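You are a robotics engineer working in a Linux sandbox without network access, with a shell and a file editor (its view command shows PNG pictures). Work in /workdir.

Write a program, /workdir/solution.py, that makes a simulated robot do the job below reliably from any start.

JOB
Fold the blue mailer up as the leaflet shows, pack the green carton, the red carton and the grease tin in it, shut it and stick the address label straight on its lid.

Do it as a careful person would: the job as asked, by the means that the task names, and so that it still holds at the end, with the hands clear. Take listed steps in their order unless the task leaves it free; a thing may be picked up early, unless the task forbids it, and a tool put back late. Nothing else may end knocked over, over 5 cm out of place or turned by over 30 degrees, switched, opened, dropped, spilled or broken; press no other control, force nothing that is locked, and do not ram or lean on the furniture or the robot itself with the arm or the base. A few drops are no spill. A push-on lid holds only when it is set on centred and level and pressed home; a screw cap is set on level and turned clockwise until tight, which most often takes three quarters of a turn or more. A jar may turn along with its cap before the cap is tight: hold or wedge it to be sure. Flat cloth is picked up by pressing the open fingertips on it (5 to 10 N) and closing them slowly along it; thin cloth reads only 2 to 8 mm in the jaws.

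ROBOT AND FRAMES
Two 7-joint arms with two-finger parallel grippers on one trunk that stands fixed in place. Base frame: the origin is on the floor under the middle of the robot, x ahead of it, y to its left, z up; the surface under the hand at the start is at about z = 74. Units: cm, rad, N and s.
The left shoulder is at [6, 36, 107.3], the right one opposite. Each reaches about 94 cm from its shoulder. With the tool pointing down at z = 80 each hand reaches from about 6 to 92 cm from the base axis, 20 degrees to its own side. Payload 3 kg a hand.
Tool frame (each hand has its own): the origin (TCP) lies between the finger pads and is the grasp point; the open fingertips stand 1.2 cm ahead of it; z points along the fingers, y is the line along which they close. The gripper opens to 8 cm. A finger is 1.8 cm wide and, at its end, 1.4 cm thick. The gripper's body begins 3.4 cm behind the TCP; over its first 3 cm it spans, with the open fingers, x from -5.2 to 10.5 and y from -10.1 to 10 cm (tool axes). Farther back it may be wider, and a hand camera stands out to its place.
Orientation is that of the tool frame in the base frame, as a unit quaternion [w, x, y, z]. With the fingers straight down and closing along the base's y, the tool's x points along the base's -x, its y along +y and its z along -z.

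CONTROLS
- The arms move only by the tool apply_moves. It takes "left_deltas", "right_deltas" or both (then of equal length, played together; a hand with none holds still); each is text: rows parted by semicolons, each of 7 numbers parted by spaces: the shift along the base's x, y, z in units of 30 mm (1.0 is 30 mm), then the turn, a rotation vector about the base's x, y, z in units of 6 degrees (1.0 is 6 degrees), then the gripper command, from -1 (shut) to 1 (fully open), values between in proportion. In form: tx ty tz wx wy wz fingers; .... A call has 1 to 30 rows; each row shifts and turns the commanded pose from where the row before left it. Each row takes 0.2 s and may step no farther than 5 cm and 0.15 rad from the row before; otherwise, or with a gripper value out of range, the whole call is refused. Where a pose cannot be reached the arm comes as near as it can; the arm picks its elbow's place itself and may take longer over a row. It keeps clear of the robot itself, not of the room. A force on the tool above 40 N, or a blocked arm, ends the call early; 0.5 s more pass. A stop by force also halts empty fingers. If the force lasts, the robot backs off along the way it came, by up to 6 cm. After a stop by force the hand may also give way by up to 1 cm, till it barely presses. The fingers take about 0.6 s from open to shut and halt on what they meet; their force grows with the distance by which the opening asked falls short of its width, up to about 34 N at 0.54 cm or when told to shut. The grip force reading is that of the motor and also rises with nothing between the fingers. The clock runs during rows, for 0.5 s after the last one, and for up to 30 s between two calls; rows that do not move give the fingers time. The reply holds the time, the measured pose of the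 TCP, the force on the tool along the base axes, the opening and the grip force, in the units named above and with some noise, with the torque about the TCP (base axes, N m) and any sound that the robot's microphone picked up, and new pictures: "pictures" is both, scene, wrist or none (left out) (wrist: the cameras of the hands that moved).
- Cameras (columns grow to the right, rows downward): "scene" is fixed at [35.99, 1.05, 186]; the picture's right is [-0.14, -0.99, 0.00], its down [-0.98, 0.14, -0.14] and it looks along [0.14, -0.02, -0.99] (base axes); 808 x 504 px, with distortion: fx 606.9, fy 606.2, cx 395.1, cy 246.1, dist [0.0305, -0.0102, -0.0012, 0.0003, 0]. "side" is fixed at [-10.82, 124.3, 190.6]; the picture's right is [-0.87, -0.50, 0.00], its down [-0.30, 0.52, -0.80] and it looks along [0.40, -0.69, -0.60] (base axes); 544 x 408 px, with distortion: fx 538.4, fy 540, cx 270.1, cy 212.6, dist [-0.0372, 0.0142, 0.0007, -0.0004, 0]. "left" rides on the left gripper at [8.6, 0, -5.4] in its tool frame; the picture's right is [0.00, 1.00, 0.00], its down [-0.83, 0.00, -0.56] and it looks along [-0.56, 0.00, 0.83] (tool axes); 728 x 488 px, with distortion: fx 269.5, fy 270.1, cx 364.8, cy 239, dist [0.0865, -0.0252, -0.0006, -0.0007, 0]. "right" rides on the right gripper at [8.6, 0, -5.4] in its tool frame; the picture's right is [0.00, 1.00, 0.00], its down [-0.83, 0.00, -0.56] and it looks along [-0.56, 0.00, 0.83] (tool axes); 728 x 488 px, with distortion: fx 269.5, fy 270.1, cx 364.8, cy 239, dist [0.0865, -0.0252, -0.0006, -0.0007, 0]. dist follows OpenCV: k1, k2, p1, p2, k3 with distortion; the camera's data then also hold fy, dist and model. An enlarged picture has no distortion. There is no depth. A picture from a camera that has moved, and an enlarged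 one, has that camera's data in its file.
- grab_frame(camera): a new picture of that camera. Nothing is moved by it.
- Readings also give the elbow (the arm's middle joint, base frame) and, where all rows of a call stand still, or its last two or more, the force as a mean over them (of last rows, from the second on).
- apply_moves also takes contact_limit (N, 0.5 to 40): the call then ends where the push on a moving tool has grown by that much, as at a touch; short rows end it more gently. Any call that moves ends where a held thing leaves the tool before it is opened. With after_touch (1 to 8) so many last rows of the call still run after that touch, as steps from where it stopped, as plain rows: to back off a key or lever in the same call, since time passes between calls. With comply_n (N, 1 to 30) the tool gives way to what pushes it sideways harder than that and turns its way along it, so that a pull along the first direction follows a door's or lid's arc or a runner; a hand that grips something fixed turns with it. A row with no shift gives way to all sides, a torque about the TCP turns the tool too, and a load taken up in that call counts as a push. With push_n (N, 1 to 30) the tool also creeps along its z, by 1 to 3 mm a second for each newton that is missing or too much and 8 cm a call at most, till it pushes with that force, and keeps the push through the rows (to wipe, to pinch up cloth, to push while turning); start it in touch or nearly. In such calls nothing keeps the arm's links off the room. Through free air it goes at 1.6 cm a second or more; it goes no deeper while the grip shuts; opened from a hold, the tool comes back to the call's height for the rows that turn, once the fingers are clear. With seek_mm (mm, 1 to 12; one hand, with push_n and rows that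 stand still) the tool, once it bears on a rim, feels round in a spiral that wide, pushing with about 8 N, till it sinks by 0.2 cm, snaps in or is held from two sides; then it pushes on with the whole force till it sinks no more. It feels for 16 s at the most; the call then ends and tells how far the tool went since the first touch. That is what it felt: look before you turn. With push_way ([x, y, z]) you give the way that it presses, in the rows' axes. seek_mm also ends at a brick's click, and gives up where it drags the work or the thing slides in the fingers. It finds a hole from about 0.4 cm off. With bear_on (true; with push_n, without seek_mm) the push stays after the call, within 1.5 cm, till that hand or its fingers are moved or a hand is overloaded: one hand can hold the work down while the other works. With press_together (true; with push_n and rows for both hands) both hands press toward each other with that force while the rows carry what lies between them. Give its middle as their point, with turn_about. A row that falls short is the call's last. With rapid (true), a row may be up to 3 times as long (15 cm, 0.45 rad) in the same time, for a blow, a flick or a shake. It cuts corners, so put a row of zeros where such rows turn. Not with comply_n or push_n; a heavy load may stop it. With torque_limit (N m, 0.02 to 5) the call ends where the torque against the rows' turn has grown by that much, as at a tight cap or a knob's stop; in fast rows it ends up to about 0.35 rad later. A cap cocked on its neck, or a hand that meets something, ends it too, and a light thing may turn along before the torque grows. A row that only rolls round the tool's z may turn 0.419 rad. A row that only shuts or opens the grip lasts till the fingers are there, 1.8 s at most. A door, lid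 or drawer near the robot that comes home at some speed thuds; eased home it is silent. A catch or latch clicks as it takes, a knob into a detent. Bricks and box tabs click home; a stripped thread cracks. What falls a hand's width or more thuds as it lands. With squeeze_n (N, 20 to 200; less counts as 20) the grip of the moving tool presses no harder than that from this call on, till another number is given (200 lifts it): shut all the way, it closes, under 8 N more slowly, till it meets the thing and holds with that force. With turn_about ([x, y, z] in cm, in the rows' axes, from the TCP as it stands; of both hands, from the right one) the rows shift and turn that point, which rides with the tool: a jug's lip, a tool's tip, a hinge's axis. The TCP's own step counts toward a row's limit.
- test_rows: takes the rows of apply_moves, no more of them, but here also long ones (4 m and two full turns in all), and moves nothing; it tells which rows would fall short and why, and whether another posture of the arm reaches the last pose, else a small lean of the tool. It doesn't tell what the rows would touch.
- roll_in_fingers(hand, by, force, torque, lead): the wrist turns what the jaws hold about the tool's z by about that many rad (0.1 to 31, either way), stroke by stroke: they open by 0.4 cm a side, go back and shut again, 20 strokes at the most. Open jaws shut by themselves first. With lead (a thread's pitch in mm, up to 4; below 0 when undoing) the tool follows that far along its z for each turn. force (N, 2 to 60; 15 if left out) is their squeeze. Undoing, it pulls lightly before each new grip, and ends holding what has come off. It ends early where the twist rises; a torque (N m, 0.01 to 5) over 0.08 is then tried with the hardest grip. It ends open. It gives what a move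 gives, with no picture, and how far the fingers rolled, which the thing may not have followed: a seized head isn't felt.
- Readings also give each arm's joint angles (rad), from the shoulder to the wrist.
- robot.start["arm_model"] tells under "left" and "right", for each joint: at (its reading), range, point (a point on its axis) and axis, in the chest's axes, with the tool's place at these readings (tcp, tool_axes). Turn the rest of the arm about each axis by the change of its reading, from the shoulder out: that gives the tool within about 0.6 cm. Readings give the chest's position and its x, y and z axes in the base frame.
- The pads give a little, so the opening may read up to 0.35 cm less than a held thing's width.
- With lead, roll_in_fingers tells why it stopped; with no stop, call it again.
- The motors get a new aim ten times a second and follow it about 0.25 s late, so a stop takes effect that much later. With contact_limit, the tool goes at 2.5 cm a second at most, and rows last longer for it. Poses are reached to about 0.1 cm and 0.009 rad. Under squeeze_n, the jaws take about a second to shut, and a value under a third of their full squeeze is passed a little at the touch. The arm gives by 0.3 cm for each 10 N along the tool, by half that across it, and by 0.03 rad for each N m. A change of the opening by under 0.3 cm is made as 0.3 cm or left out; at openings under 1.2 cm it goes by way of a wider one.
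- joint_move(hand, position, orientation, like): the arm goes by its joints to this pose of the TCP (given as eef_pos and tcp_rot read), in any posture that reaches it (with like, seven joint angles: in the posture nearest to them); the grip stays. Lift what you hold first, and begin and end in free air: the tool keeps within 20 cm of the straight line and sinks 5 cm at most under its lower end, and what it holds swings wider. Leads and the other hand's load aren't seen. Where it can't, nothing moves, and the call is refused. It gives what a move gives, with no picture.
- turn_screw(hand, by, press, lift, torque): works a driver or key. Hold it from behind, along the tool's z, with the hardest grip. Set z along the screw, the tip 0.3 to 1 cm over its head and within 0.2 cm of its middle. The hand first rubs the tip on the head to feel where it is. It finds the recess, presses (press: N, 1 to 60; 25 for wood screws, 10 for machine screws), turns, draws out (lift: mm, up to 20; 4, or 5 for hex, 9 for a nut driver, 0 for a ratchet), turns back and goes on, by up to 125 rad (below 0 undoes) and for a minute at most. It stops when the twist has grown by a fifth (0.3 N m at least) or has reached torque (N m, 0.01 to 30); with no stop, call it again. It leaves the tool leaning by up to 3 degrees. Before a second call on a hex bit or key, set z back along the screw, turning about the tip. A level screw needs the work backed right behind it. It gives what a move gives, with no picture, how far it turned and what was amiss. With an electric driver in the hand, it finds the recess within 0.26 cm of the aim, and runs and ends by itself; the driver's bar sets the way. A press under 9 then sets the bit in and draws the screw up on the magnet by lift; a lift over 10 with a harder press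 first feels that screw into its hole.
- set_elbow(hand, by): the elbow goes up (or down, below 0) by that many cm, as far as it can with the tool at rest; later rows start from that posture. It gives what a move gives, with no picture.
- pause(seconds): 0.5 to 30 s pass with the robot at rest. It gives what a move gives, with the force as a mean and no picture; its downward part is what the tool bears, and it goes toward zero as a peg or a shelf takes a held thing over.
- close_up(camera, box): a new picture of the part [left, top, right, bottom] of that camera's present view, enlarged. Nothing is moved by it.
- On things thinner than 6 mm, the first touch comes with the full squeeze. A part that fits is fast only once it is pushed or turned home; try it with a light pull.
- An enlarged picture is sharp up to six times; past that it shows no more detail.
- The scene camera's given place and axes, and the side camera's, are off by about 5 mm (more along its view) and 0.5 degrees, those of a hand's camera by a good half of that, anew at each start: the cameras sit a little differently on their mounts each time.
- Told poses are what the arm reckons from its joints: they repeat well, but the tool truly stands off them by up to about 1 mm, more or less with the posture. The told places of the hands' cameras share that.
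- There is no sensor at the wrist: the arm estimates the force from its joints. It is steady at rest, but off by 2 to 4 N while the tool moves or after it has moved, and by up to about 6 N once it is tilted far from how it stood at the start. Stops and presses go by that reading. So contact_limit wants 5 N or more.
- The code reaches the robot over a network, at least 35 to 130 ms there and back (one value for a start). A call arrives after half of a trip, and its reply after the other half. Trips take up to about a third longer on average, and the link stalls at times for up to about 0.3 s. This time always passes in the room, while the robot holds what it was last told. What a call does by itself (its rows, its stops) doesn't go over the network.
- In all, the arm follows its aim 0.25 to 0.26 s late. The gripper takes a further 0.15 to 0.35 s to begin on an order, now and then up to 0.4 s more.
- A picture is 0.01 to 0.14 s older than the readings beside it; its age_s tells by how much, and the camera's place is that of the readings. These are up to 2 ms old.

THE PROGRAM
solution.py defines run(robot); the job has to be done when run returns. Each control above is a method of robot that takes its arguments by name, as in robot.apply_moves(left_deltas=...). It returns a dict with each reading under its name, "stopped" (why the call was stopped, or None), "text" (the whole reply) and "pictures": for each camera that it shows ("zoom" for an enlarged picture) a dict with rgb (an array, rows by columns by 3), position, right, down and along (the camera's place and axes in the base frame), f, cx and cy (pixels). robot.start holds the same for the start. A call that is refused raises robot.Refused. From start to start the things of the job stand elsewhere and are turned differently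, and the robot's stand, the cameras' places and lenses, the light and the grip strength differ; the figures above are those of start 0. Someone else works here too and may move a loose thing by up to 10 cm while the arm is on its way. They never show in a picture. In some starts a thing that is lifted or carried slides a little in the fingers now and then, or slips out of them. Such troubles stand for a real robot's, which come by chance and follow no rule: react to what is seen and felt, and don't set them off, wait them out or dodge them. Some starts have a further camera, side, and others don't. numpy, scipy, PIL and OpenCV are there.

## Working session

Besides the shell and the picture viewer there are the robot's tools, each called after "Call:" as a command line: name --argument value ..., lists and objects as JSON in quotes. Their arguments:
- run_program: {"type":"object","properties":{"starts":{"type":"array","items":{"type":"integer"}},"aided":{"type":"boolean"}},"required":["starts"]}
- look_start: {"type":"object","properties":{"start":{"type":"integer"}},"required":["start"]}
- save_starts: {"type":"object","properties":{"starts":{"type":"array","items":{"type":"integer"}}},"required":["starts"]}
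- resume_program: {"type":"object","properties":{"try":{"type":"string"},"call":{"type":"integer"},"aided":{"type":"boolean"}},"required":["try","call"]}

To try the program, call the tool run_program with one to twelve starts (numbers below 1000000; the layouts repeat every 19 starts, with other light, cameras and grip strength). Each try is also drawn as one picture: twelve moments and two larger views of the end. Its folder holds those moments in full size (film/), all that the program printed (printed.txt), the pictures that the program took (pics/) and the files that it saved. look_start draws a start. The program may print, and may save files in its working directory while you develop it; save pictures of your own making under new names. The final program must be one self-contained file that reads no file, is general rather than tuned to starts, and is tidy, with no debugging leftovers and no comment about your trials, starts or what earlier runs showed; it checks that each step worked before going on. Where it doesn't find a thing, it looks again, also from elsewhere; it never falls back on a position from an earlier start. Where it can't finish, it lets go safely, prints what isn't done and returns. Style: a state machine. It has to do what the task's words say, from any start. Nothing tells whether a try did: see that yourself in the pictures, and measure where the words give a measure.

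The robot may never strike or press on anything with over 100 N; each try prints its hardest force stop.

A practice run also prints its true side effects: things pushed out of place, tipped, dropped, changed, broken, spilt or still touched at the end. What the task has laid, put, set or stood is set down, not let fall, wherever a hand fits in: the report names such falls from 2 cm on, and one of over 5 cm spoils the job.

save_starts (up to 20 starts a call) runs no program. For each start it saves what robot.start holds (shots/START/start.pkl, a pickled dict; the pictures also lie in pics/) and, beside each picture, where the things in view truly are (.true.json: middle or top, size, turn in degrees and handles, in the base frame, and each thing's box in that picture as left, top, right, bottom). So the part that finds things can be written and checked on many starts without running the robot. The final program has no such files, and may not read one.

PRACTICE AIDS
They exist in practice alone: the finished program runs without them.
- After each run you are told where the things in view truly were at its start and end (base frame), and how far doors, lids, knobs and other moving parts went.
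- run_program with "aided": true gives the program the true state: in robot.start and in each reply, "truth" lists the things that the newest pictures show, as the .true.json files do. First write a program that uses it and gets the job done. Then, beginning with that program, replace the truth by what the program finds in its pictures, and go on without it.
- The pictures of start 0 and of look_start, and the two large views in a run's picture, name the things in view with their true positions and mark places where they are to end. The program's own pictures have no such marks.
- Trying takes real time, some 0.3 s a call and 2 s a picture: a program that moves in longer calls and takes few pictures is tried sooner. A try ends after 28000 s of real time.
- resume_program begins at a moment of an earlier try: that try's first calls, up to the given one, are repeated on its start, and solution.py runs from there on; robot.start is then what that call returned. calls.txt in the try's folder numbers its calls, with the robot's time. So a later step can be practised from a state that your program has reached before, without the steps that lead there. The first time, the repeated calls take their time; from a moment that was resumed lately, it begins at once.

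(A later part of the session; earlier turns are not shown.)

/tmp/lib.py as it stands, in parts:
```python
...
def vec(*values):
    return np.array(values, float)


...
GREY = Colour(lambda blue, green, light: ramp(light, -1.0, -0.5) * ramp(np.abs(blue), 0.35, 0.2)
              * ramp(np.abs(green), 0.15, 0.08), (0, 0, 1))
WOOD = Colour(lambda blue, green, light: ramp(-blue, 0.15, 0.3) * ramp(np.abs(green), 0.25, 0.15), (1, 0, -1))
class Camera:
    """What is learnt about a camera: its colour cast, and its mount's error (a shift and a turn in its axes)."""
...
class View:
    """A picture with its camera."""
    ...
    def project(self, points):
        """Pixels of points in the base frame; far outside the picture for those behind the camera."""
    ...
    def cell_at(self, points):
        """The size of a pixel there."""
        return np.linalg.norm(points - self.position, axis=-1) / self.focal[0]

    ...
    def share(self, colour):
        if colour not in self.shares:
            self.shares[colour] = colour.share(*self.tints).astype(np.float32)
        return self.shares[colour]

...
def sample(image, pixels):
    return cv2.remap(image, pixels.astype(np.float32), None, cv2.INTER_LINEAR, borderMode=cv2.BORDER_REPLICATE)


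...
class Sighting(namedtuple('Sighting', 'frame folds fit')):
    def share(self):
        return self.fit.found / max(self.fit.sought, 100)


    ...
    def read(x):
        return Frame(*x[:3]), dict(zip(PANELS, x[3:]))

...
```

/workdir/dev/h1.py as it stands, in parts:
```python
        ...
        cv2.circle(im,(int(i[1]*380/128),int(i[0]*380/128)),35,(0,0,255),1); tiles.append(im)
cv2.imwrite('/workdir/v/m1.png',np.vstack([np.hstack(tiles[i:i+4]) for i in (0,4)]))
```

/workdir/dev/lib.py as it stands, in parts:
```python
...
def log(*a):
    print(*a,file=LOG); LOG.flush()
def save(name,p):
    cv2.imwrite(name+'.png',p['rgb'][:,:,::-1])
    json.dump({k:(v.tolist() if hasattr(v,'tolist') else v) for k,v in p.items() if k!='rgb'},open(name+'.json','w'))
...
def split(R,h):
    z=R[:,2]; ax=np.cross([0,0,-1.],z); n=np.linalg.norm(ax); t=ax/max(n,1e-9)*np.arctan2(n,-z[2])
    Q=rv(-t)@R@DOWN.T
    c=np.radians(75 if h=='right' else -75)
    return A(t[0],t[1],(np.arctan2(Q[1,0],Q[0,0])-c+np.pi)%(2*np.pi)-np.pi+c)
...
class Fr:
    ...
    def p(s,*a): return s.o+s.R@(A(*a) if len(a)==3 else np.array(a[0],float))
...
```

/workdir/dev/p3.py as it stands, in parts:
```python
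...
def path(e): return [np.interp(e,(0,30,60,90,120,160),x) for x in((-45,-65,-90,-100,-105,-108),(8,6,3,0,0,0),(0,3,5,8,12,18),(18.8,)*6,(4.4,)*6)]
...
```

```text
truly, at the end (base frame, cm): blue mailer middle [57.6, 0.5, 74.1], turned -89.0 degrees; green carton middle [58.3, -2.6, 75.1], turned 0.0 degrees; blue mailer inside top [58.0, 0.5, 74.3], turned -89.0 degrees; red carton middle [58.3, 3.4, 75.1], turned 0.0 degrees; grease tin middle [57.7, 0.4, 76.7], turned 85.0 degrees; address label middle [57.8, -1.5, 81.0], turned -89.0 degrees; label feeder middle [53.7, -28.3, 77.7], turned -120.0 degrees; order board middle [53.1, 41.6, 74.4], turned -96.0 degrees; teal swim shirt middle [73.7, -52.9, 77.2], its own corners (two of the hem, then the upper outer ends) [[81.6, -52.5, 74.1], [74.4, -53.3, 74.1], [68.8, -43.1, 74.1], [79.2, -60.6, 74.1]], the middle of its top edge [65.3, -50.7, 74.5], 21% lying open; blue mailer left wall top middle [57.5, 10.0, 81.1], turned to 81.1 degrees (shut 90.0, open 0.0); blue mailer right wall top middle [57.7, -9.0, 81.1], turned to 80.8 degrees (shut 90.0, open 0.0); blue mailer left outer wall middle [57.5, 10.3, 77.6], turned to 89.7 degrees (shut 90.0, open 0.0); orange towel middle [69.8, 61.0, 75.9], its own corners [[66.8, 56.2, 74.3], [61.2, 64.6, 74.3], [64.7, 65.9, 78.0], [82.1, 52.5, 74.3]], 36% lying open; blue mailer left inner wall middle [57.5, 9.6, 77.8], turned to 98.2 degrees (shut 90.0, open 0.0); blue mailer left lid wing middle [57.7, 9.0, 78.3], turned to 93.1 degrees (shut 90.0, open 0.0); blue mailer left back ear middle [60.6, 10.0, 77.4], turned to 89.5 degrees (shut 90.0, open 0.0)
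truly, parts that move: blue mailer left inner wall turns from 90 (shut) to 0 (open) degrees: 0 at the start, 0 to 111 on the way, 98.2 at the end; blue mailer left wall top turns from 90 (shut) to 0 (open) degrees: 0 at the start, -0.6 to 98 on the way, 81.1 at the end; blue mailer left outer wall turns from 90 (shut) to 0 (open) degrees: -0 at the start, -0 to 90.3 on the way, 89.7 at the end; blue mailer left back ear turns from 90 (shut) to 0 (open) degrees: 0 at the start, -2.6 to 140 on the way, 89.5 at the end; blue mailer left front ear turns from 90 (shut) to 0 (open) degrees: -0 at the start, -27.1 to 132.4 on the way, 89.5 at the end; blue mailer left lid wing turns from 90 (shut) to 0 (open) degrees: 0 at the start, 0 to 158.3 on the way, 93.1 at the end; blue mailer right back ear turns from 90 (shut) to 0 (open) degrees: 0 at the start, -1.2 to 145 on the way, 89.5 at the end; blue mailer right outer wall turns from 90 (shut) to 0 (open) degrees: -0 at the start, -0 to 90.4 on the way, 89.7 at the end

start 151: the program ran to its end; ended at 754 s after 411 calls; force stops 0; side effects: none; picture: runs/173_start151/film.png
truly, at the start (base frame, cm): blue mailer middle [51.8, -6.1, 74.1], turned -64.0 degrees; green carton middle [65.1, 27.5, 75.6], turned -91.0 degrees; blue mailer inside top [52.2, -6.0, 74.3], turned -64.0 degrees; red carton middle [57.3, 27.6, 75.6], turned -91.0 degrees; grease tin middle [49.7, 27.7, 75.6], turned -91.0 degrees; address label middle [58.6, -43.2, 81.5], turned -100.0 degrees; order board middle [57.1, 27.6, 74.4], turned -91.0 degrees; blue mailer left lid wing middle [63.2, 11.8, 74.1], turned to 0.0 degrees (shut 90.0, open 0.0); blue mailer left back ear middle [54.7, 8.6, 74.1], turned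 to 0.0 degrees (shut 90.0, open 0.0); blue mailer right inner wall middle [60.8, -24.9, 74.1], turned to 0.0 degrees (shut 90.0, open 0.0); blue mailer right wall top middle [59.2, -21.6, 74.1], turned to 0.0 degrees (shut 90.0, open 0.0); label feeder middle [62.8, -44.0, 77.7], turned -100.0 degrees; blue mailer right outer wall middle [57.5, -18.1, 74.1], turned to -0.0 degrees (shut 90.0, open 0.0); blue mailer left inner wall middle [42.8, 12.6, 74.1], turned to 0.0 degrees (shut 90.0, open 0.0); blue mailer right back ear middle [65.1, -13.1, 74.1], turned to 0.0 degrees (shut 90.0, open 0.0); blue mailer left wall top middle [44.4, 9.3, 74.1], turned to -0.0 degrees (shut 90.0, open 0.0)
truly, at the end (base frame, cm): blue mailer middle [56.9, -1.1, 74.1], turned -91.0 degrees; green carton middle [57.5, -3.9, 75.1], turned 0.0 degrees; blue mailer inside top [57.3, -1.1, 74.3], turned -91.0 degrees; red carton middle [57.5, 1.9, 75.1], turned -1.0 degrees; grease tin middle [56.8, -1.1, 76.7], turned 88.0 degrees; address label middle [57.2, -3.0, 81.0], turned -91.0 degrees; label feeder middle [62.8, -44.0, 77.7], turned -100.0 degrees; order board middle [57.1, 27.6, 74.4], turned -91.0 degrees; orange towel middle [74.7, 46.0, 75.9], its own corners [[71.8, 41.2, 74.3], [66.1, 49.6, 74.3], [69.7, 50.9, 78.0], [87.1, 37.6, 74.3]], 36% lying open; blue mailer right wall top middle [56.8, -10.6, 81.0], turned to 92.7 degrees (shut 90.0, open 0.0); blue mailer left wall top middle [57.0, 8.5, 81.1], turned to 90.1 degrees (shut 90.0, open 0.0); blue mailer right outer wall middle [56.8, -10.9, 77.6], turned to 89.6 degrees (shut 90.0, open 0.0); blue mailer right lid wing middle [57.0, -9.7, 78.3], turned to 92.1 degrees (shut 90.0, open 0.0); blue mailer right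 back ear middle [59.9, -10.6, 77.4], turned to 89.5 degrees (shut 90.0, open 0.0); blue mailer right inner wall middle [56.8, -10.2, 77.6], turned to 86.7 degrees (shut 90.0, open 0.0); blue mailer right front ear middle [53.6, -10.5, 77.5], turned to 89.5 degrees (shut 90.0, open 0.0)
truly, parts that move: blue mailer left lid wing turns from 90 (shut) to 0 (open) degrees: 0 at the start, 0 to 159.3 on the way, 94 at the end; blue mailer left back ear turns from 90 (shut) to 0 (open) degrees: 0 at the start, -2.8 to 139.4 on the way, 89.5 at the end; blue mailer right inner wall turns from 90 (shut) to 0 (open) degrees: 0 at the start, 0 to 105.4 on the way, 86.7 at the end; blue mailer right wall top turns from 90 (shut) to 0 (open) degrees: 0 at the start, 0 to 98.1 on the way, 92.7 at the end; blue mailer right outer wall turns from 90 (shut) to 0 (open) degrees: -0 at the start, -0 to 90.4 on the way, 89.6 at the end; blue mailer left inner wall turns from 90 (shut) to 0 (open) degrees: 0 at the start, 0 to 109.5 on the way, 89.3 at the end; blue mailer right back ear turns from 90 (shut) to 0 (open) degrees: 0 at the start, -1.2 to 145.5 on the way, 89.5 at the end; blue mailer left wall top turns from 90 (shut) to 0 (open) degrees: -0 at the start, -0.5 to 98.4 on the way, 90.1 at the end

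start 152: the program ran to its end; ended at 741 s after 404 calls; force stops 0; side effects: none; picture: runs/173_start152/film.png
truly, at the start (base frame, cm): blue mailer middle [46.0, 2.8, 74.1], turned -73.0 degrees; green carton middle [63.1, 35.1, 75.6], turned -100.0 degrees; blue mailer inside top [46.3, 2.9, 74.3], turned -73.0 degrees; red carton middle [55.4, 36.4, 75.6], turned -100.0 degrees; grease tin middle [47.9, 37.7, 75.6], turned -100.0 degrees; address label middle [48.1, -36.6, 81.5], turned -85.0 degrees; blue mailer right lid wing middle [66.5, -2.6, 74.1], turned to 0.0 degrees (shut 90.0, open 0.0); blue mailer right back ear middle [58.1, -6.0, 74.1], turned to 0.0 degrees (shut 90.0, open 0.0); blue mailer right inner wall middle [52.2, -17.1, 74.1], turned to 0.0 degrees (shut 90.0, open 0.0); blue mailer right wall top middle [51.1, -13.6, 74.1], turned to 0.0 degrees (shut 90.0, open 0.0); blue mailer right outer wall middle [49.9, -9.9, 74.1], turned to -0.0 degrees (shut 90.0, open 0.0); order board middle [55.2, 36.5, 74.4], turned -100.0 degrees; blue mailer lid middle [63.2, 8.1, 74.1], turned to -0.0 degrees (shut 90.0, open 0.0); blue mailer back wall middle [54.7, 5.5, 74.1], turned to -0.0 degrees (shut 90.0, open 0.0); blue mailer tuck flap middle [71.4, 10.7, 74.1], turned to -0.0 degrees (shut 90.0, open 0.0); blue mailer left inner wall middle [39.8, 22.6, 74.1], turned to 0.0 degrees (shut 90.0, open 0.0)
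truly, at the end (base frame, cm): blue mailer middle [56.9, 0.3, 74.1], turned -88.0 degrees; green carton middle [57.6, -2.9, 75.1], turned 1.0 degrees; blue mailer inside top [57.3, 0.3, 74.3], turned -88.0 degrees; red carton middle [57.4, 3.1, 75.1], turned 1.0 degrees; grease tin middle [56.6, 0.2, 76.7], turned 82.0 degrees; address label middle [57.1, -1.7, 81.0], turned -89.0 degrees; label feeder middle [52.4, -36.2, 77.7], turned -85.0 degrees; order board middle [55.2, 36.5, 74.4], turned -100.0 degrees; orange towel middle [64.7, 56.0, 75.9], its own corners [[61.8, 51.2, 74.3], [56.1, 59.6, 74.3], [59.7, 60.9, 78.0], [77.1, 47.6, 74.3]], 36% lying open; teal swim shirt middle [68.7, -57.9, 77.2], its own corners (two of the hem, then the upper outer ends) [[76.6, -57.4, 74.1], [69.4, -58.3, 74.1], [63.8, -48.1, 74.1], [74.2, -65.6, 74.1]], the middle of its top edge [60.3, -55.7, 74.5], 21% lying open; blue mailer left wall top middle [56.7, 9.8, 81.1], turned to 90.2 degrees (shut 90.0, open 0.0); blue mailer right wall top middle [57.2, -9.2, 81.1], turned to 87.0 degrees (shut 90.0, open 0.0); blue mailer left outer wall middle [56.6, 10.1, 77.6], turned to 89.6 degrees (shut 90.0, open 0.0); blue mailer left back ear middle [59.7, 9.9, 77.4], turned to 89.5 degrees (shut 90.0, open 0.0); blue mailer left lid wing middle [56.8, 8.8, 78.3], turned to 93.8 degrees (shut 90.0, open 0.0); blue mailer right outer wall middle [57.2, -9.6, 77.6], turned to 89.6 degrees (shut 90.0, open 0.0)
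truly, parts that move: blue mailer right lid wing turns from 90 (shut) to 0 (open) degrees: 0 at the start, 0 to 157.8 on the way, 92.7 at the end; blue mailer right back ear turns from 90 (shut) to 0 (open) degrees: 0 at the start, -1.2 to 140.9 on the way, 89.5 at the end; blue mailer right inner wall turns from 90 (shut) to 0 (open) degrees: 0 at the start, 0 to 109.4 on the way, 92.4 at the end; blue mailer right wall top turns from 90 (shut) to 0 (open) degrees: 0 at the start, 0 to 97.9 on the way, 87 at the end; blue mailer right outer wall turns from 90 (shut) to 0 (open) degrees: -0 at the start, -0.1 to 90.4 on the way, 89.6 at the end; blue mailer lid turns from 90 (shut) to 0 (open) degrees: -0 at the start, -2.4 to 91.5 on the way, 91.5 at the end; blue mailer back wall turns from 90 (shut) to 0 (open) degrees: -0 at the start, -0 to 91.1 on the way, 90.9 at the end; blue mailer tuck flap turns from 90 (shut) to 0 (open) degrees: -0 at the start, -0 to 118.1 on the way, 88.1 at the end

start 153: the program ran to its end; ended at 754 s after 410 calls; force stops 0; side effects: none; picture: runs/173_start153/film.png
truly, at the start (base frame, cm): blue mailer middle [43.3, -1.0, 74.1], turned -92.0 degrees; green carton middle [49.1, 29.9, 75.6], turned -87.0 degrees; blue mailer inside top [43.7, -1.1, 74.3], turned -92.0 degrees; red carton middle [41.3, 29.5, 75.6], turned -87.0 degrees; grease tin middle [33.7, 29.2, 75.6], turned -87.0 degrees; address label middle [39.4, -39.9, 81.5], turned -73.0 degrees; orange towel middle [59.8, 51.0, 75.9], its own corners [[56.8, 46.2, 74.3], [51.2, 54.6, 74.3], [54.7, 55.9, 78.0], [72.1, 42.5, 74.3]], 36% lying open; blue mailer right lid wing middle [60.9, -13.1, 74.1], turned to 0.0 degrees (shut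 90.0, open 0.0); order board middle [41.1, 29.5, 74.4], turned -87.0 degrees; blue mailer right back ear middle [51.8, -13.4, 74.1], turned to 0.0 degrees (shut 90.0, open 0.0); blue mailer lid middle [61.3, -1.8, 74.1], turned to -0.0 degrees (shut 90.0, open 0.0); blue mailer left inner wall middle [44.2, 19.7, 74.1], turned to 0.0 degrees (shut 90.0, open 0.0); blue mailer right wall top middle [42.6, -18.1, 74.1], turned to 0.0 degrees (shut 90.0, open 0.0); blue mailer right outer wall middle [42.7, -14.3, 74.1], turned to -0.0 degrees (shut 90.0, open 0.0); blue mailer right inner wall middle [42.4, -21.8, 74.1], turned to 0.0 degrees (shut 90.0, open 0.0); blue mailer back wall middle [52.4, -1.4, 74.1], turned to -0.0 degrees (shut 90.0, open 0.0)
truly, at the end (base frame, cm): blue mailer middle [56.0, -0.2, 74.1], turned -90.0 degrees; green carton middle [56.7, -3.0, 75.1], turned 0.0 degrees; blue mailer inside top [56.4, -0.2, 74.3], turned -90.0 degrees; red carton middle [56.7, 2.9, 75.1], turned 0.0 degrees; grease tin middle [55.7, -0.1, 76.7], turned 93.0 degrees; address label middle [56.3, -1.9, 81.0], turned -89.0 degrees; label feeder middle [43.5, -38.6, 77.7], turned -73.0 degrees; orange towel middle [59.8, 51.0, 75.9], its own corners [[56.8, 46.2, 74.3], [51.2, 54.6, 74.3], [54.7, 55.9, 78.0], [72.1, 42.5, 74.3]], 36% lying open; order board middle [41.1, 29.5, 74.4], turned -87.0 degrees; blue mailer right wall top middle [56.1, -9.7, 81.0], turned to 91.1 degrees (shut 90.0, open 0.0); blue mailer left wall top middle [55.9, 9.3, 81.0], turned to 91.1 degrees (shut 90.0, open 0.0); teal swim shirt middle [63.7, -62.9, 77.2], its own corners (two of the hem, then the upper outer ends) [[71.6, -62.5, 74.1], [64.4, -63.3, 74.1], [58.8, -53.1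, 74.1], [69.2, -70.6, 74.1]], the middle of its top edge [55.3, -60.7, 74.5], 21% lying open; blue mailer right outer wall middle [56.1, -10.0, 77.6], turned to 89.6 degrees (shut 90.0, open 0.0); blue mailer left outer wall middle [55.9, 9.7, 77.6], turned to 89.6 degrees (shut 90.0, open 0.0); blue mailer right back ear middle [59.1, -9.7, 77.4], turned to 89.5 degrees (shut 90.0, open 0.0); blue mailer right lid wing middle [56.2, -8.7, 78.3], turned to 93.0 degrees (shut 90.0, open 0.0)
truly, parts that move: blue mailer right lid wing turns from 90 (shut) to 0 (open) degrees: 0 at the start, 0 to 158.1 on the way, 93 at the end; blue mailer right back ear turns from 90 (shut) to 0 (open) degrees: 0 at the start, -1.2 to 144.9 on the way, 89.5 at the end; blue mailer lid turns from 90 (shut) to 0 (open) degrees: -0 at the start, -2.5 to 91.5 on the way, 91.5 at the end; blue mailer left inner wall turns from 90 (shut) to 0 (open) degrees: 0 at the start, 0 to 107.5 on the way, 88.3 at the end; blue mailer right wall top turns from 90 (shut) to 0 (open) degrees: 0 at the start, 0 to 98.1 on the way, 91.1 at the end; blue mailer right outer wall turns from 90 (shut) to 0 (open) degrees: -0 at the start, -0.1 to 90.4 on the way, 89.6 at the end; blue mailer right inner wall turns from 90 (shut) to 0 (open) degrees: 0 at the start, 0 to 107.9 on the way, 88.3 at the end; blue mailer back wall turns from 90 (shut) to 0 (open) degrees: -0 at the start, -0 to 91.1 on the way, 91 at the end

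start 154: the program ran to its end; ended at 823 s after 448 calls; force stops 1, the hardest at 40 N; side effects: none; picture: runs/173_start154/film.png
truly, at the start (base frame, cm): blue mailer middle [50.7, -6.4, 74.1], turned -97.0 degrees; green carton middle [51.4, 27.6, 75.6], turned 86.0 degrees; blue mailer inside top [51.1, -6.5, 74.3], turned -97.0 degrees; red carton middle [59.2, 27.0, 75.6], turned 86.0 degrees; grease tin middle [66.8, 26.4, 75.6], turned 86.0 degrees; address label middle [62.2, -43.7, 81.5], turned -81.0 degrees; blue mailer left inner wall middle [53.1, 14.3, 74.1], turned to 0.0 degrees (shut 90.0, open 0.0); order board middle [59.4, 26.9, 74.4], turned 86.0 degrees; blue mailer left wall top middle [52.7, 10.6, 74.1], turned to 0.0 degrees (shut 90.0, open 0.0); blue mailer left outer wall middle [52.3, 6.8, 74.1], turned to -0.0 degrees (shut 90.0, open 0.0); blue mailer right back ear middle [58.3, -19.4, 74.1], turned to 0.0 degrees (shut 90.0, open 0.0); blue mailer left front ear middle [43.2, 6.6, 74.1], turned to -0.0 degrees (shut 90.0, open 0.0); blue mailer left back ear middle [61.0, 4.5, 74.1], turned to 0.0 degrees (shut 90.0, open 0.0); blue mailer right outer wall middle [49.2, -19.6, 74.1], turned to -0.0 degrees (shut 90.0, open 0.0); blue mailer right wall top middle [48.8, -23.4, 74.1], turned to 0.0 degrees (shut 90.0, open 0.0); blue mailer right lid wing middle [67.4, -19.7, 74.1], turned to 0.0 degrees (shut 90.0, open 0.0)
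truly, at the end (base frame, cm): blue mailer middle [56.8, -2.5, 74.1], turned -88.0 degrees; green carton middle [57.7, -5.4, 75.1], turned -179.0 degrees; blue mailer inside top [57.2, -2.5, 74.3], turned -88.0 degrees; red carton middle [57.5, 0.4, 75.1], turned -178.0 degrees; grease tin middle [56.7, -2.5, 76.7], turned -92.0 degrees; address label middle [57.1, -4.7, 81.0], turned -88.0 degrees; label feeder middle [66.5, -43.0, 77.7], turned -81.0 degrees; order board middle [59.4, 26.9, 74.4], turned 86.0 degrees; orange towel middle [74.7, 46.0, 75.9], its own corners [[71.8, 41.2, 74.3], [66.1, 49.6, 74.3], [69.7, 50.9, 78.0], [87.1, 37.6, 74.3]], 36% lying open; blue mailer right wall top middle [57.1, -12.0, 81.1], turned to 83.6 degrees (shut 90.0, open 0.0); blue mailer right outer wall middle [57.1, -12.3, 77.6], turned to 89.6 degrees (shut 90.0, open 0.0); blue mailer right lid wing middle [57.2, -11.1, 78.3], turned to 91.6 degrees (shut 90.0, open 0.0); blue mailer right inner wall middle [57.1, -11.6, 77.7], turned to 95.8 degrees (shut 90.0, open 0.0); blue mailer right front ear middle [54.0, -12.1, 77.5], turned to 89.5 degrees (shut 90.0, open 0.0); blue mailer right back ear middle [60.2, -11.9, 77.4], turned to 89.5 degrees (shut 90.0, open 0.0); blue mailer left wall top middle [56.4, 7.0, 81.1], turned to 83.1 degrees (shut 90.0, open 0.0)
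truly, parts that move: blue mailer left inner wall turns from 90 (shut) to 0 (open) degrees: 0 at the start, 0 to 111 on the way, 96.3 at the end; blue mailer left wall top turns from 90 (shut) to 0 (open) degrees: 0 at the start, -0.5 to 97.9 on the way, 83.1 at the end; blue mailer left outer wall turns from 90 (shut) to 0 (open) degrees: -0 at the start, -0.1 to 90.4 on the way, 89.6 at the end; blue mailer right back ear turns from 90 (shut) to 0 (open) degrees: 0 at the start, -1.2 to 143.9 on the way, 89.5 at the end; blue mailer left front ear turns from 90 (shut) to 0 (open) degrees: -0 at the start, -28.1 to 132.3 on the way, 89.5 at the end; blue mailer left back ear turns from 90 (shut) to 0 (open) degrees: 0 at the start, -2.9 to 140.5 on the way, 89.5 at the end; blue mailer right outer wall turns from 90 (shut) to 0 (open) degrees: -0 at the start, -0 to 90.4 on the way, 89.6 at the end; blue mailer right wall top turns from 90 (shut) to 0 (open) degrees: 0 at the start, 0 to 98.1 on the way, 83.6 at the end
front_wall: stopped in row 17 (left hand): the force on the tool passed its limit at 40 N (the readings are from after the stop); the commanded pose is now the measured one
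take_label: the label is not where it was

start 155: the program ran to its end; ended at 737 s after 411 calls; force stops 0; side effects: none; picture: runs/173_start155/film.png
truly, at the start (base frame, cm): blue mailer middle [35.5, 7.5, 74.1], turned -100.0 degrees; green carton middle [50.4, 41.0, 75.6], turned -81.0 degrees; blue mailer inside top [35.9, 7.5, 74.3], turned -100.0 degrees; red carton middle [42.7, 39.8, 75.6], turned -81.0 degrees; grease tin middle [35.2, 38.7, 75.6], turned -81.0 degrees; address label middle [45.2, -31.0, 81.5], turned -99.0 degrees; blue mailer tuck flap middle [61.8, 2.8, 74.1], turned to -0.0 degrees (shut 90.0, open 0.0); blue mailer lid middle [53.3, 4.4, 74.1], turned to -0.0 degrees (shut 90.0, open 0.0); order board middle [42.5, 39.8, 74.4], turned -81.0 degrees; mailer leaflet middle [90.4, 7.3, 87.3], turned -98.0 degrees; blue mailer left lid wing middle [55.3, 15.4, 74.1], turned to 0.0 degrees (shut 90.0, open 0.0); blue mailer right lid wing middle [51.3, -6.7, 74.1], turned to 0.0 degrees (shut 90.0, open 0.0); orange towel middle [59.8, 61.0, 75.9], its own corners [[56.8, 56.2, 74.3], [51.2, 64.6, 74.3], [54.7, 65.9, 78.0], [72.1, 52.5, 74.3]], 36% lying open; blue mailer back wall middle [44.5, 5.9, 74.1], turned to -0.0 degrees (shut 90.0, open 0.0); blue mailer left inner wall middle [39.2, 28.0, 74.1], turned to 0.0 degrees (shut 90.0, open 0.0); blue mailer left back ear middle [46.5, 17.8, 74.1], turned to 0.0 degrees (shut 90.0, open 0.0)
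truly, at the end (base frame, cm): blue mailer middle [56.6, 0.3, 74.1], turned -88.0 degrees; green carton middle [57.4, -2.9, 75.1], turned 2.0 degrees; blue mailer inside top [57.0, 0.3, 74.3], turned -88.0 degrees; red carton middle [57.1, 3.1, 75.1], turned 2.0 degrees; grease tin middle [56.3, 0.1, 76.7], turned 101.0 degrees; address label middle [56.8, -1.8, 81.0], turned -88.0 degrees; label feeder middle [49.5, -31.6, 77.7], turned -99.0 degrees; teal swim shirt middle [63.7, -52.9, 77.2], its own corners (two of the hem, then the upper outer ends) [[71.6, -52.5, 74.1], [64.4, -53.3, 74.1], [58.8, -43.1, 74.1], [69.2, -60.6, 74.1]], the middle of its top edge [55.3, -50.7, 74.5], 21% lying open; order board middle [42.5, 39.8, 74.4], turned -81.0 degrees; blue mailer left wall top middle [56.3, 9.8, 81.0], turned to 92.2 degrees (shut 90.0, open 0.0); blue mailer right wall top middle [57.0, -9.3, 81.1], turned to 88.1 degrees (shut 90.0, open 0.0); orange towel middle [59.8, 61.0, 75.9], its own corners [[56.8, 56.2, 74.3], [51.2, 64.6, 74.3], [54.7, 65.9, 78.0], [72.1, 52.5, 74.3]], 36% lying open; blue mailer left outer wall middle [56.2, 10.1, 77.6], turned to 89.6 degrees (shut 90.0, open 0.0); blue mailer right outer wall middle [57.0, -9.6, 77.6], turned to 89.6 degrees (shut 90.0, open 0.0); blue mailer left back ear middle [59.3, 9.9, 77.4], turned to 89.5 degrees (shut 90.0, open 0.0); blue mailer left lid wing middle [56.5, 8.8, 78.3], turned to 94.4 degrees (shut 90.0, open 0.0)
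truly, parts that move: blue mailer tuck flap turns from 90 (shut) to 0 (open) degrees: -0 at the start, -0 to 118.6 on the way, 88.1 at the end; blue mailer lid turns from 90 (shut) to 0 (open) degrees: -0 at the start, -2.4 to 91.5 on the way, 91.5 at the end; blue mailer left lid wing turns from 90 (shut) to 0 (open) degrees: 0 at the start, 0 to 159.3 on the way, 94.4 at the end; blue mailer right lid wing turns from 90 (shut) to 0 (open) degrees: 0 at the start, 0 to 157.2 on the way, 92 at the end; blue mailer back wall turns from 90 (shut) to 0 (open) degrees: -0 at the start, -0 to 91.1 on the way, 90.9 at the end; blue mailer left inner wall turns from 90 (shut) to 0 (open) degrees: 0 at the start, 0 to 109.7 on the way, 86.8 at the end; blue mailer left back ear turns from 90 (shut) to 0 (open) degrees: 0 at the start, -2.9 to 141.4 on the way, 89.5 at the end; blue mailer left wall top turns from 90 (shut) to 0 (open) degrees: 0 at the start, -0.6 to 98 on the way, 92.2 at the end

start 156: the program ran to its end; ended at 761 s after 403 calls; force stops 0; side effects: none; picture: runs/173_start156/film.png
truly, at the start (base frame, cm): blue mailer middle [41.6, -3.1, 74.1], turned -74.0 degrees; green carton middle [48.9, 30.4, 75.6], turned 96.0 degrees; blue mailer inside top [42.0, -3.0, 74.3], turned -74.0 degrees; red carton middle [56.7, 31.3, 75.6], turned 96.0 degrees; grease tin middle [64.2, 32.1, 75.6], turned 96.0 degrees; address label middle [45.9, -39.7, 81.5], turned -90.0 degrees; order board middle [56.9, 31.3, 74.4], turned 96.0 degrees; blue mailer right lid wing middle [62.1, -8.8, 74.1], turned to 0.0 degrees (shut 90.0, open 0.0); blue mailer right back ear middle [53.6, -12.1, 74.1], turned to 0.0 degrees (shut 90.0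, open 0.0); label feeder middle [50.2, -39.8, 77.7], turned -90.0 degrees; blue mailer right inner wall middle [47.5, -23.0, 74.1], turned to 0.0 degrees (shut 90.0, open 0.0); blue mailer left lid wing middle [55.8, 12.8, 74.1], turned to 0.0 degrees (shut 90.0, open 0.0); blue mailer right wall top middle [46.5, -19.5, 74.1], turned to 0.0 degrees (shut 90.0, open 0.0); blue mailer left back ear middle [46.9, 11.0, 74.1], turned to 0.0 degrees (shut 90.0, open 0.0); blue mailer right outer wall middle [45.4, -15.8, 74.1], turned to -0.0 degrees (shut 90.0, open 0.0); blue mailer left inner wall middle [35.8, 16.9, 74.1], turned to 0.0 degrees (shut 90.0, open 0.0)
truly, at the end (base frame, cm): blue mailer middle [56.4, -0.1, 74.1], turned -90.0 degrees; green carton middle [57.1, -3.0, 75.1], turned 179.0 degrees; blue mailer inside top [56.8, -0.1, 74.3], turned -90.0 degrees; red carton middle [57.2, 2.8, 75.1], turned 180.0 degrees; grease tin middle [56.1, -0.1, 76.7], turned -85.0 degrees; address label middle [56.6, -2.0, 81.0], turned -91.0 degrees; label feeder middle [50.2, -39.8, 77.7], turned -90.0 degrees; order board middle [56.9, 31.3, 74.4], turned 96.0 degrees; orange towel middle [64.7, 51.0, 75.9], its own corners [[61.8, 46.2, 74.3], [56.1, 54.6, 74.3], [59.7, 55.9, 78.0], [77.1, 42.6, 74.3]], 36% lying open; blue mailer right wall top middle [56.3, -9.6, 81.1], turned to 82.4 degrees (shut 90.0, open 0.0); blue mailer left wall top middle [56.5, 9.4, 81.1], turned to 82.4 degrees (shut 90.0, open 0.0); teal swim shirt middle [68.7, -62.9, 77.2], its own corners (two of the hem, then the upper outer ends) [[76.6, -62.4, 74.1], [69.4, -63.3, 74.1], [63.8, -53.1, 74.1], [74.2, -70.6, 74.1]], the middle of its top edge [60.3, -60.7, 74.5], 21% lying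 open; blue mailer right outer wall middle [56.3, -10.0, 77.6], turned to 89.6 degrees (shut 90.0, open 0.0); blue mailer left outer wall middle [56.5, 9.7, 77.6], turned to 89.6 degrees (shut 90.0, open 0.0); blue mailer right back ear middle [59.4, -9.6, 77.4], turned to 89.5 degrees (shut 90.0, open 0.0); blue mailer right lid wing middle [56.5, -8.8, 78.3], turned to 90.8 degrees (shut 90.0, open 0.0)
truly, parts that move: blue mailer right lid wing turns from 90 (shut) to 0 (open) degrees: 0 at the start, 0 to 158.4 on the way, 90.8 at the end; blue mailer right back ear turns from 90 (shut) to 0 (open) degrees: 0 at the start, -1.2 to 143.8 on the way, 89.5 at the end; blue mailer right inner wall turns from 90 (shut) to 0 (open) degrees: 0 at the start, 0 to 104.7 on the way, 96.9 at the end; blue mailer left lid wing turns from 90 (shut) to 0 (open) degrees: 0 at the start, 0 to 160.4 on the way, 94.1 at the end; blue mailer right wall top turns from 90 (shut) to 0 (open) degrees: 0 at the start, 0 to 93.7 on the way, 82.4 at the end; blue mailer left back ear turns from 90 (shut) to 0 (open) degrees: 0 at the start, -2.8 to 139 on the way, 89.5 at the end; blue mailer right outer wall turns from 90 (shut) to 0 (open) degrees: -0 at the start, -0.2 to 90.4 on the way, 89.6 at the end; blue mailer left inner wall turns from 90 (shut) to 0 (open) degrees: 0 at the start, 0 to 108.2 on the way, 97 at the end
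```

```bash
cd /workdir; cat dev/f/[0-6]*.py > dev/final8.py; grep -v "^STATE\|^CAL" runs/173_start154/log.txt | cut -c1-220 | head -44; grep -v "^STATE\|^CAL" runs/173_start154/log.txt | grep -B8 -A3 "not where it was" | cut -c1-200; for s in $(seq 145 156); do echo $s $(grep -c "click" runs/173_start$s/log.txt) $(grep "side_wall:164[34]" runs/173_start$s/log.txt | awk '{split($7,a,","); if (a[3]>m) m=a[3]} END{print "maxFz",m}') $(grep -c "== side_wall" runs/173_start$s/log.txt); done
```

```text
== survey call 0
#1 t=3 survey:1016 | l e0.04 F-1,2,0 o8.01 el12,37 | r e0.07 F-1,0,0 o8.01 el12,-37 
#5 t=6 survey:1016 | l e0.09 F0,-1,2 o8.01 el21,31 | r e0.05 F0,-2,0 o8.01 el21,-32 
#8 t=9 survey:1016 | l e0.09 F0,0,0 o8.01 el12,37 | r e0.07 F0,1,-2 o8.01 el12,-37 
      FIND address label 5 (array([ 62.42, -43.65,  81.63]), -80.8, 1.6) None
layout 2 [50.84, -6.46, -96.47] true None edge 40.0 rear 92.0 [59.5, 27.0, 88.0] [62.42, -43.65, -80.85]
== front_wall call 9
== overhang call 9
#10 t=13 approach:1439 | l e0.03 F0,1,1 o0.00 el25,25 | r e0.08 F-1,-1,2 o0.00 el23,-30 
      LOOK approach:1440<overhang:1521 [50.82, -6.47, -96.51] d=0.04 s=0.72  | 
#14 t=18 overhang:1523 | l e0.12 F-1,0,4 o0.00 el29,23 | r e0.24 F-3,-2,7 o0.00 el28,-27 
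#15 t=22 overhang:1531 | l e0.08 F0,1,1 o0.00 el24,25 | r e0.11 F0,0,1 o0.00 el22,-29 
#16 t=25 stand_back:1431 | l e0.12 F0,1,0 o0.00 el12,37 | r e0.01 F0,0,-2 o0.00 el12,-37 
      LOOK stand_back:1433<overhang:1533 [50.28, -6.42, -96.39] d=0.32 s=0.94  | 
== overhang call 19
== front_wall call 19
#20 t=30 approach:1439 | l e0.10 F0,1,1 o8.01 el27,22 | r e0.07 F-1,0,-1 o0.00 el10,-28 
      LOOK approach:1440<front_wall:1545 [50.23, -6.41, -96.31] d=0.06 s=0.71  | 
#24 t=37 front_wall:1546 | l e0.72 F-4,3,17 o8.01 el30,20 
#25 t=43 front_wall:1547 | r e0.09 F-4,1,0 o0.00 el11,-15 
#26 t=47 front_wall:1547 | r e1.02 F-1,0,3 o0.00 el14,-12 stopped in row 17 (left hand): the force on the tool passed its limit at 40 N (the readings are
TROUBLE stopped in row 17 (left hand): the force on the tool passed its limit at 40 N (the readings are from after the stop); the commanded pose is now the measured one
== recover call 26
#27 t=49 withdraw:2071 | l e0.03 F-1,0,2 o8.01 el30,20 | r e0.17 F-2,-2,2 o1.98 el14,-12 
#28 t=51 withdraw:2071 | l e0.09 F0,1,2 o8.01 el29,21 | r e0.14 F-1,0,-1 o2.00 el9,-15 
#29 t=55 withdraw:2071 | l e0.12 F0,1,1 o8.01 el27,27 | r e0.16 F-2,0,-2 o2.00 el6,-29 
#30 t=57 withdraw:2074 | l e17.58 F0,-1,0 o8.01 el18,33 | r e15.91 F0,0,-1 o2.00 el14,-40  far as the arm can: row 6 (row 6: joint 5, 6 at its end (1 is at the shoulder); short by 2.0 cm and 0.122 rad)
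#31 t=58 withdraw:2074 | l e16.23 F-1,2,0 o8.01 el18,33 | r e15.77 F0,1,-2 o2.00 el14,-40  far as the arm can: row 1 (row 1: joint 5, 6 at its end (1 is at the shoulder); short by 1.8 cm and 0.122 rad)
#32 t=59 withdraw:2074 | l e15.64 F1,0,1 o8.01 el18,33 | r e15.70 F0,0,-2 o2.00 el14,-41  far as the arm can: row 1 (row 1: joint 5, 6 at its end (1 is at the shoulder); short by 1.8 cm and 0.105 rad)
#33 t=60 withdraw:2074 | l e15.30 F0,-1,1 o8.01 el17,33 | r e15.60 F-1,-1,-1 o2.00 el14,-41  far as the arm can: row 1 (row 1: joint 5, 6 at its end (1 is at the shoulder); short by 1.7 cm and 0.105 rad)
#34 t=60 withdraw:2074 | l e15.08 F0,1,2 o8.01 el17,33 | r e15.37 F0,1,-2 o2.00 el14,-41  far as the arm can: row 1 (row 1: joint 5, 6 at its end (1 is at the shoulder); short by 1.7 cm and 0.105 rad)
#35 t=61 withdraw:2074 | l e15.10 F0,-1,1 o8.01 el17,33 | r e15.17 F-2,-1,-1 o2.00 el14,-41  far as the arm can: row 1 (row 1: joint 5, 6 at its end (1 is at the shoulder); short by 1.5 cm and 0.087 rad)
#36 t=62 withdraw:2074 | l e15.00 F-1,1,0 o8.01 el17,34 | r e15.07 F-1,0,-1 o2.00 el14,-42  far as the arm can: row 1 (row 1: joint 5, 6 at its end (1 is at the shoulder); short by 1.5 cm and 0.087 rad)
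#37 t=63 withdraw:2074 | l e15.02 F-1,0,2 o8.01 el17,33 | r e14.97 F0,0,-1 o2.00 el14,-42  far as the arm can: row 1 (row 1: joint 5, 6 at its end (1 is at the shoulder); short by 1.5 cm and 0.087 rad)
#38 t=63 withdraw:2074 | l e15.02 F0,0,1 o8.01 el17,34 | r e14.76 F1,0,-2 o2.00 el14,-42   far as the arm can: row 1 (row 1: joint 5, 6 at its end (1 is at the shoulder); short by 1.4 cm and 0.07 rad)
#39 t=65 joint_move | l e15.08 F0,0,0 o8.01 el12,37 
   posture left [ 0.21  0.12 -0.06  2.06  0.24  1.13 -2.32] [ 0.05 -0.06 -0.21  2.12  0.4   1.17 -1.9 ]
#40 t=69 joint_move | r e14.76 F0,0,-2 o2.00 el12,-37 
   posture right [ 1.64 -0.25 -1.45  2.25  2.85 -0.58 -3.43] [ 0.11 -0.06 -0.27  2.12  0.4   1.16 -1.9 ]
#41 t=70 stand_back:1431 | l e0.02 F-1,0,0 o8.01 el12,37 | r e0.04 F0,0,-2 o2.00 el12,-37 
      LOOK stand_back:1433<recover:2050 [53.5, -6.18, -92.44] d=3.95 s=0.91  F=77 RF=-3 LF=-4 | 
== front_wall call 44
#45 t=76 approach:1439 | l e0.04 F0,1,2 o8.01 el28,22 | r e0.04 F-1,-1,0 o0.00 el15,-31 
      LOOK approach:1440<front_wall:1545 [53.47, -6.18, -92.4] d=0.03 s=0.69  | 
#371 t=718 shut:1911 | l e0.12 F-1,0,0 o6.47 el19,22 
#372 t=722 stand_back:1431 | l e0.25 F-1,-2,0 o6.47 el12,37 | r e0.09 F-2,0,-1 o3.37 el12,-37 
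      LOOK stand_back:1433<shut:1912 [56.73, -2.57, -87.62] d=0.49 s=0.85  lid=91 tuck=89 | 
== shut call 375
== take_label call 375
      FIND address label 3 (array([ 61.47, -44.93,  81.44]), -170.0, 1.6) None
#379 t=726 take_label:1955 | r e0.12 F-2,0,0 o2.97 el31,-37 
      FIND address label 2 None None
TROUBLE the label is not where it was
== recover call 381
#382 t=728 withdraw:2071 | r e0.03 F-2,-1,0 o4.95 el31,-37 
#383 t=729 withdraw:2071 | r e0.09 F-2,0,0 o4.95 el32,-37 
145 40 maxFz 5 4
146 41 maxFz 6 4
147 45 maxFz 6 4
148 40 maxFz 6 4
149 55 maxFz 4 4
150 38 maxFz 6 4
151 41 maxFz 5 4
152 41 maxFz 5 4
153 41 maxFz 5 4
154 45 maxFz 6 4
155 41 maxFz 7 4
156 41 maxFz 7 4
```

```bash
cd /workdir; cat dev/f/[0-6]*.py > /tmp/lib.py; cat > /tmp/q.py <<'EOF'
import sys, json, glob; sys.path.insert(0,'/tmp')
from lib import *
from PIL import Image
np.set_printoptions(precision=2, suppress=True)
R='/workdir/runs/170_start104'
L=open(R+'/log.txt').read().split('\n'); cal=next(l for l in L if l.startswith('CAL'))[4:]; i=cal.index('} [')+1
C=json.loads(cal[:i]); cams={}
for n,c in C.items(): cams[n]=Camera(); cams[n].cast,cams[n].mount=c[0],vec(*c[1:])
def load(n):
    d=json.load(open(f'{R}/pics/{n}.json')); d['rgb']=np.array(Image.open(f'{R}/pics/{n}.png').convert('RGB'))
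    k=n.split('_')[1]; return View(d,cams['scene' if k=='zoom' else k])
print(json.load(open(f'{R}/pics/316_left.json')).keys())
rows=[]
for n in ('315_zoom','329_scene','316_left','320_left','323_left','330_left','333_left','334_right'):
    v=load(n); p=v.project(vec(34,19.4,76.5)); r=6/v.cell_at(vec(34,19.4,76.5))
    g=np.stack(np.meshgrid(np.linspace(p[0]-r,p[0]+r,220),np.linspace(p[1]-r,p[1]+r,220)),-1)
    ims=[sample(v.rgb,g)]+[np.repeat(sample(v.share(c),g)[...,None]*255,3,-1) for c in (GREY,WOOD)]
    rows.append(np.vstack(ims))
Image.fromarray(np.hstack(rows).astype('uint8')).save('/workdir/v/m1.png')
EOF
python3 /tmp/q.py
```

```text
dict_keys(['position', 'right', 'down', 'along', 'f', 'cx', 'cy', 'fy', 'dist', 'model', 'age_s'])
```

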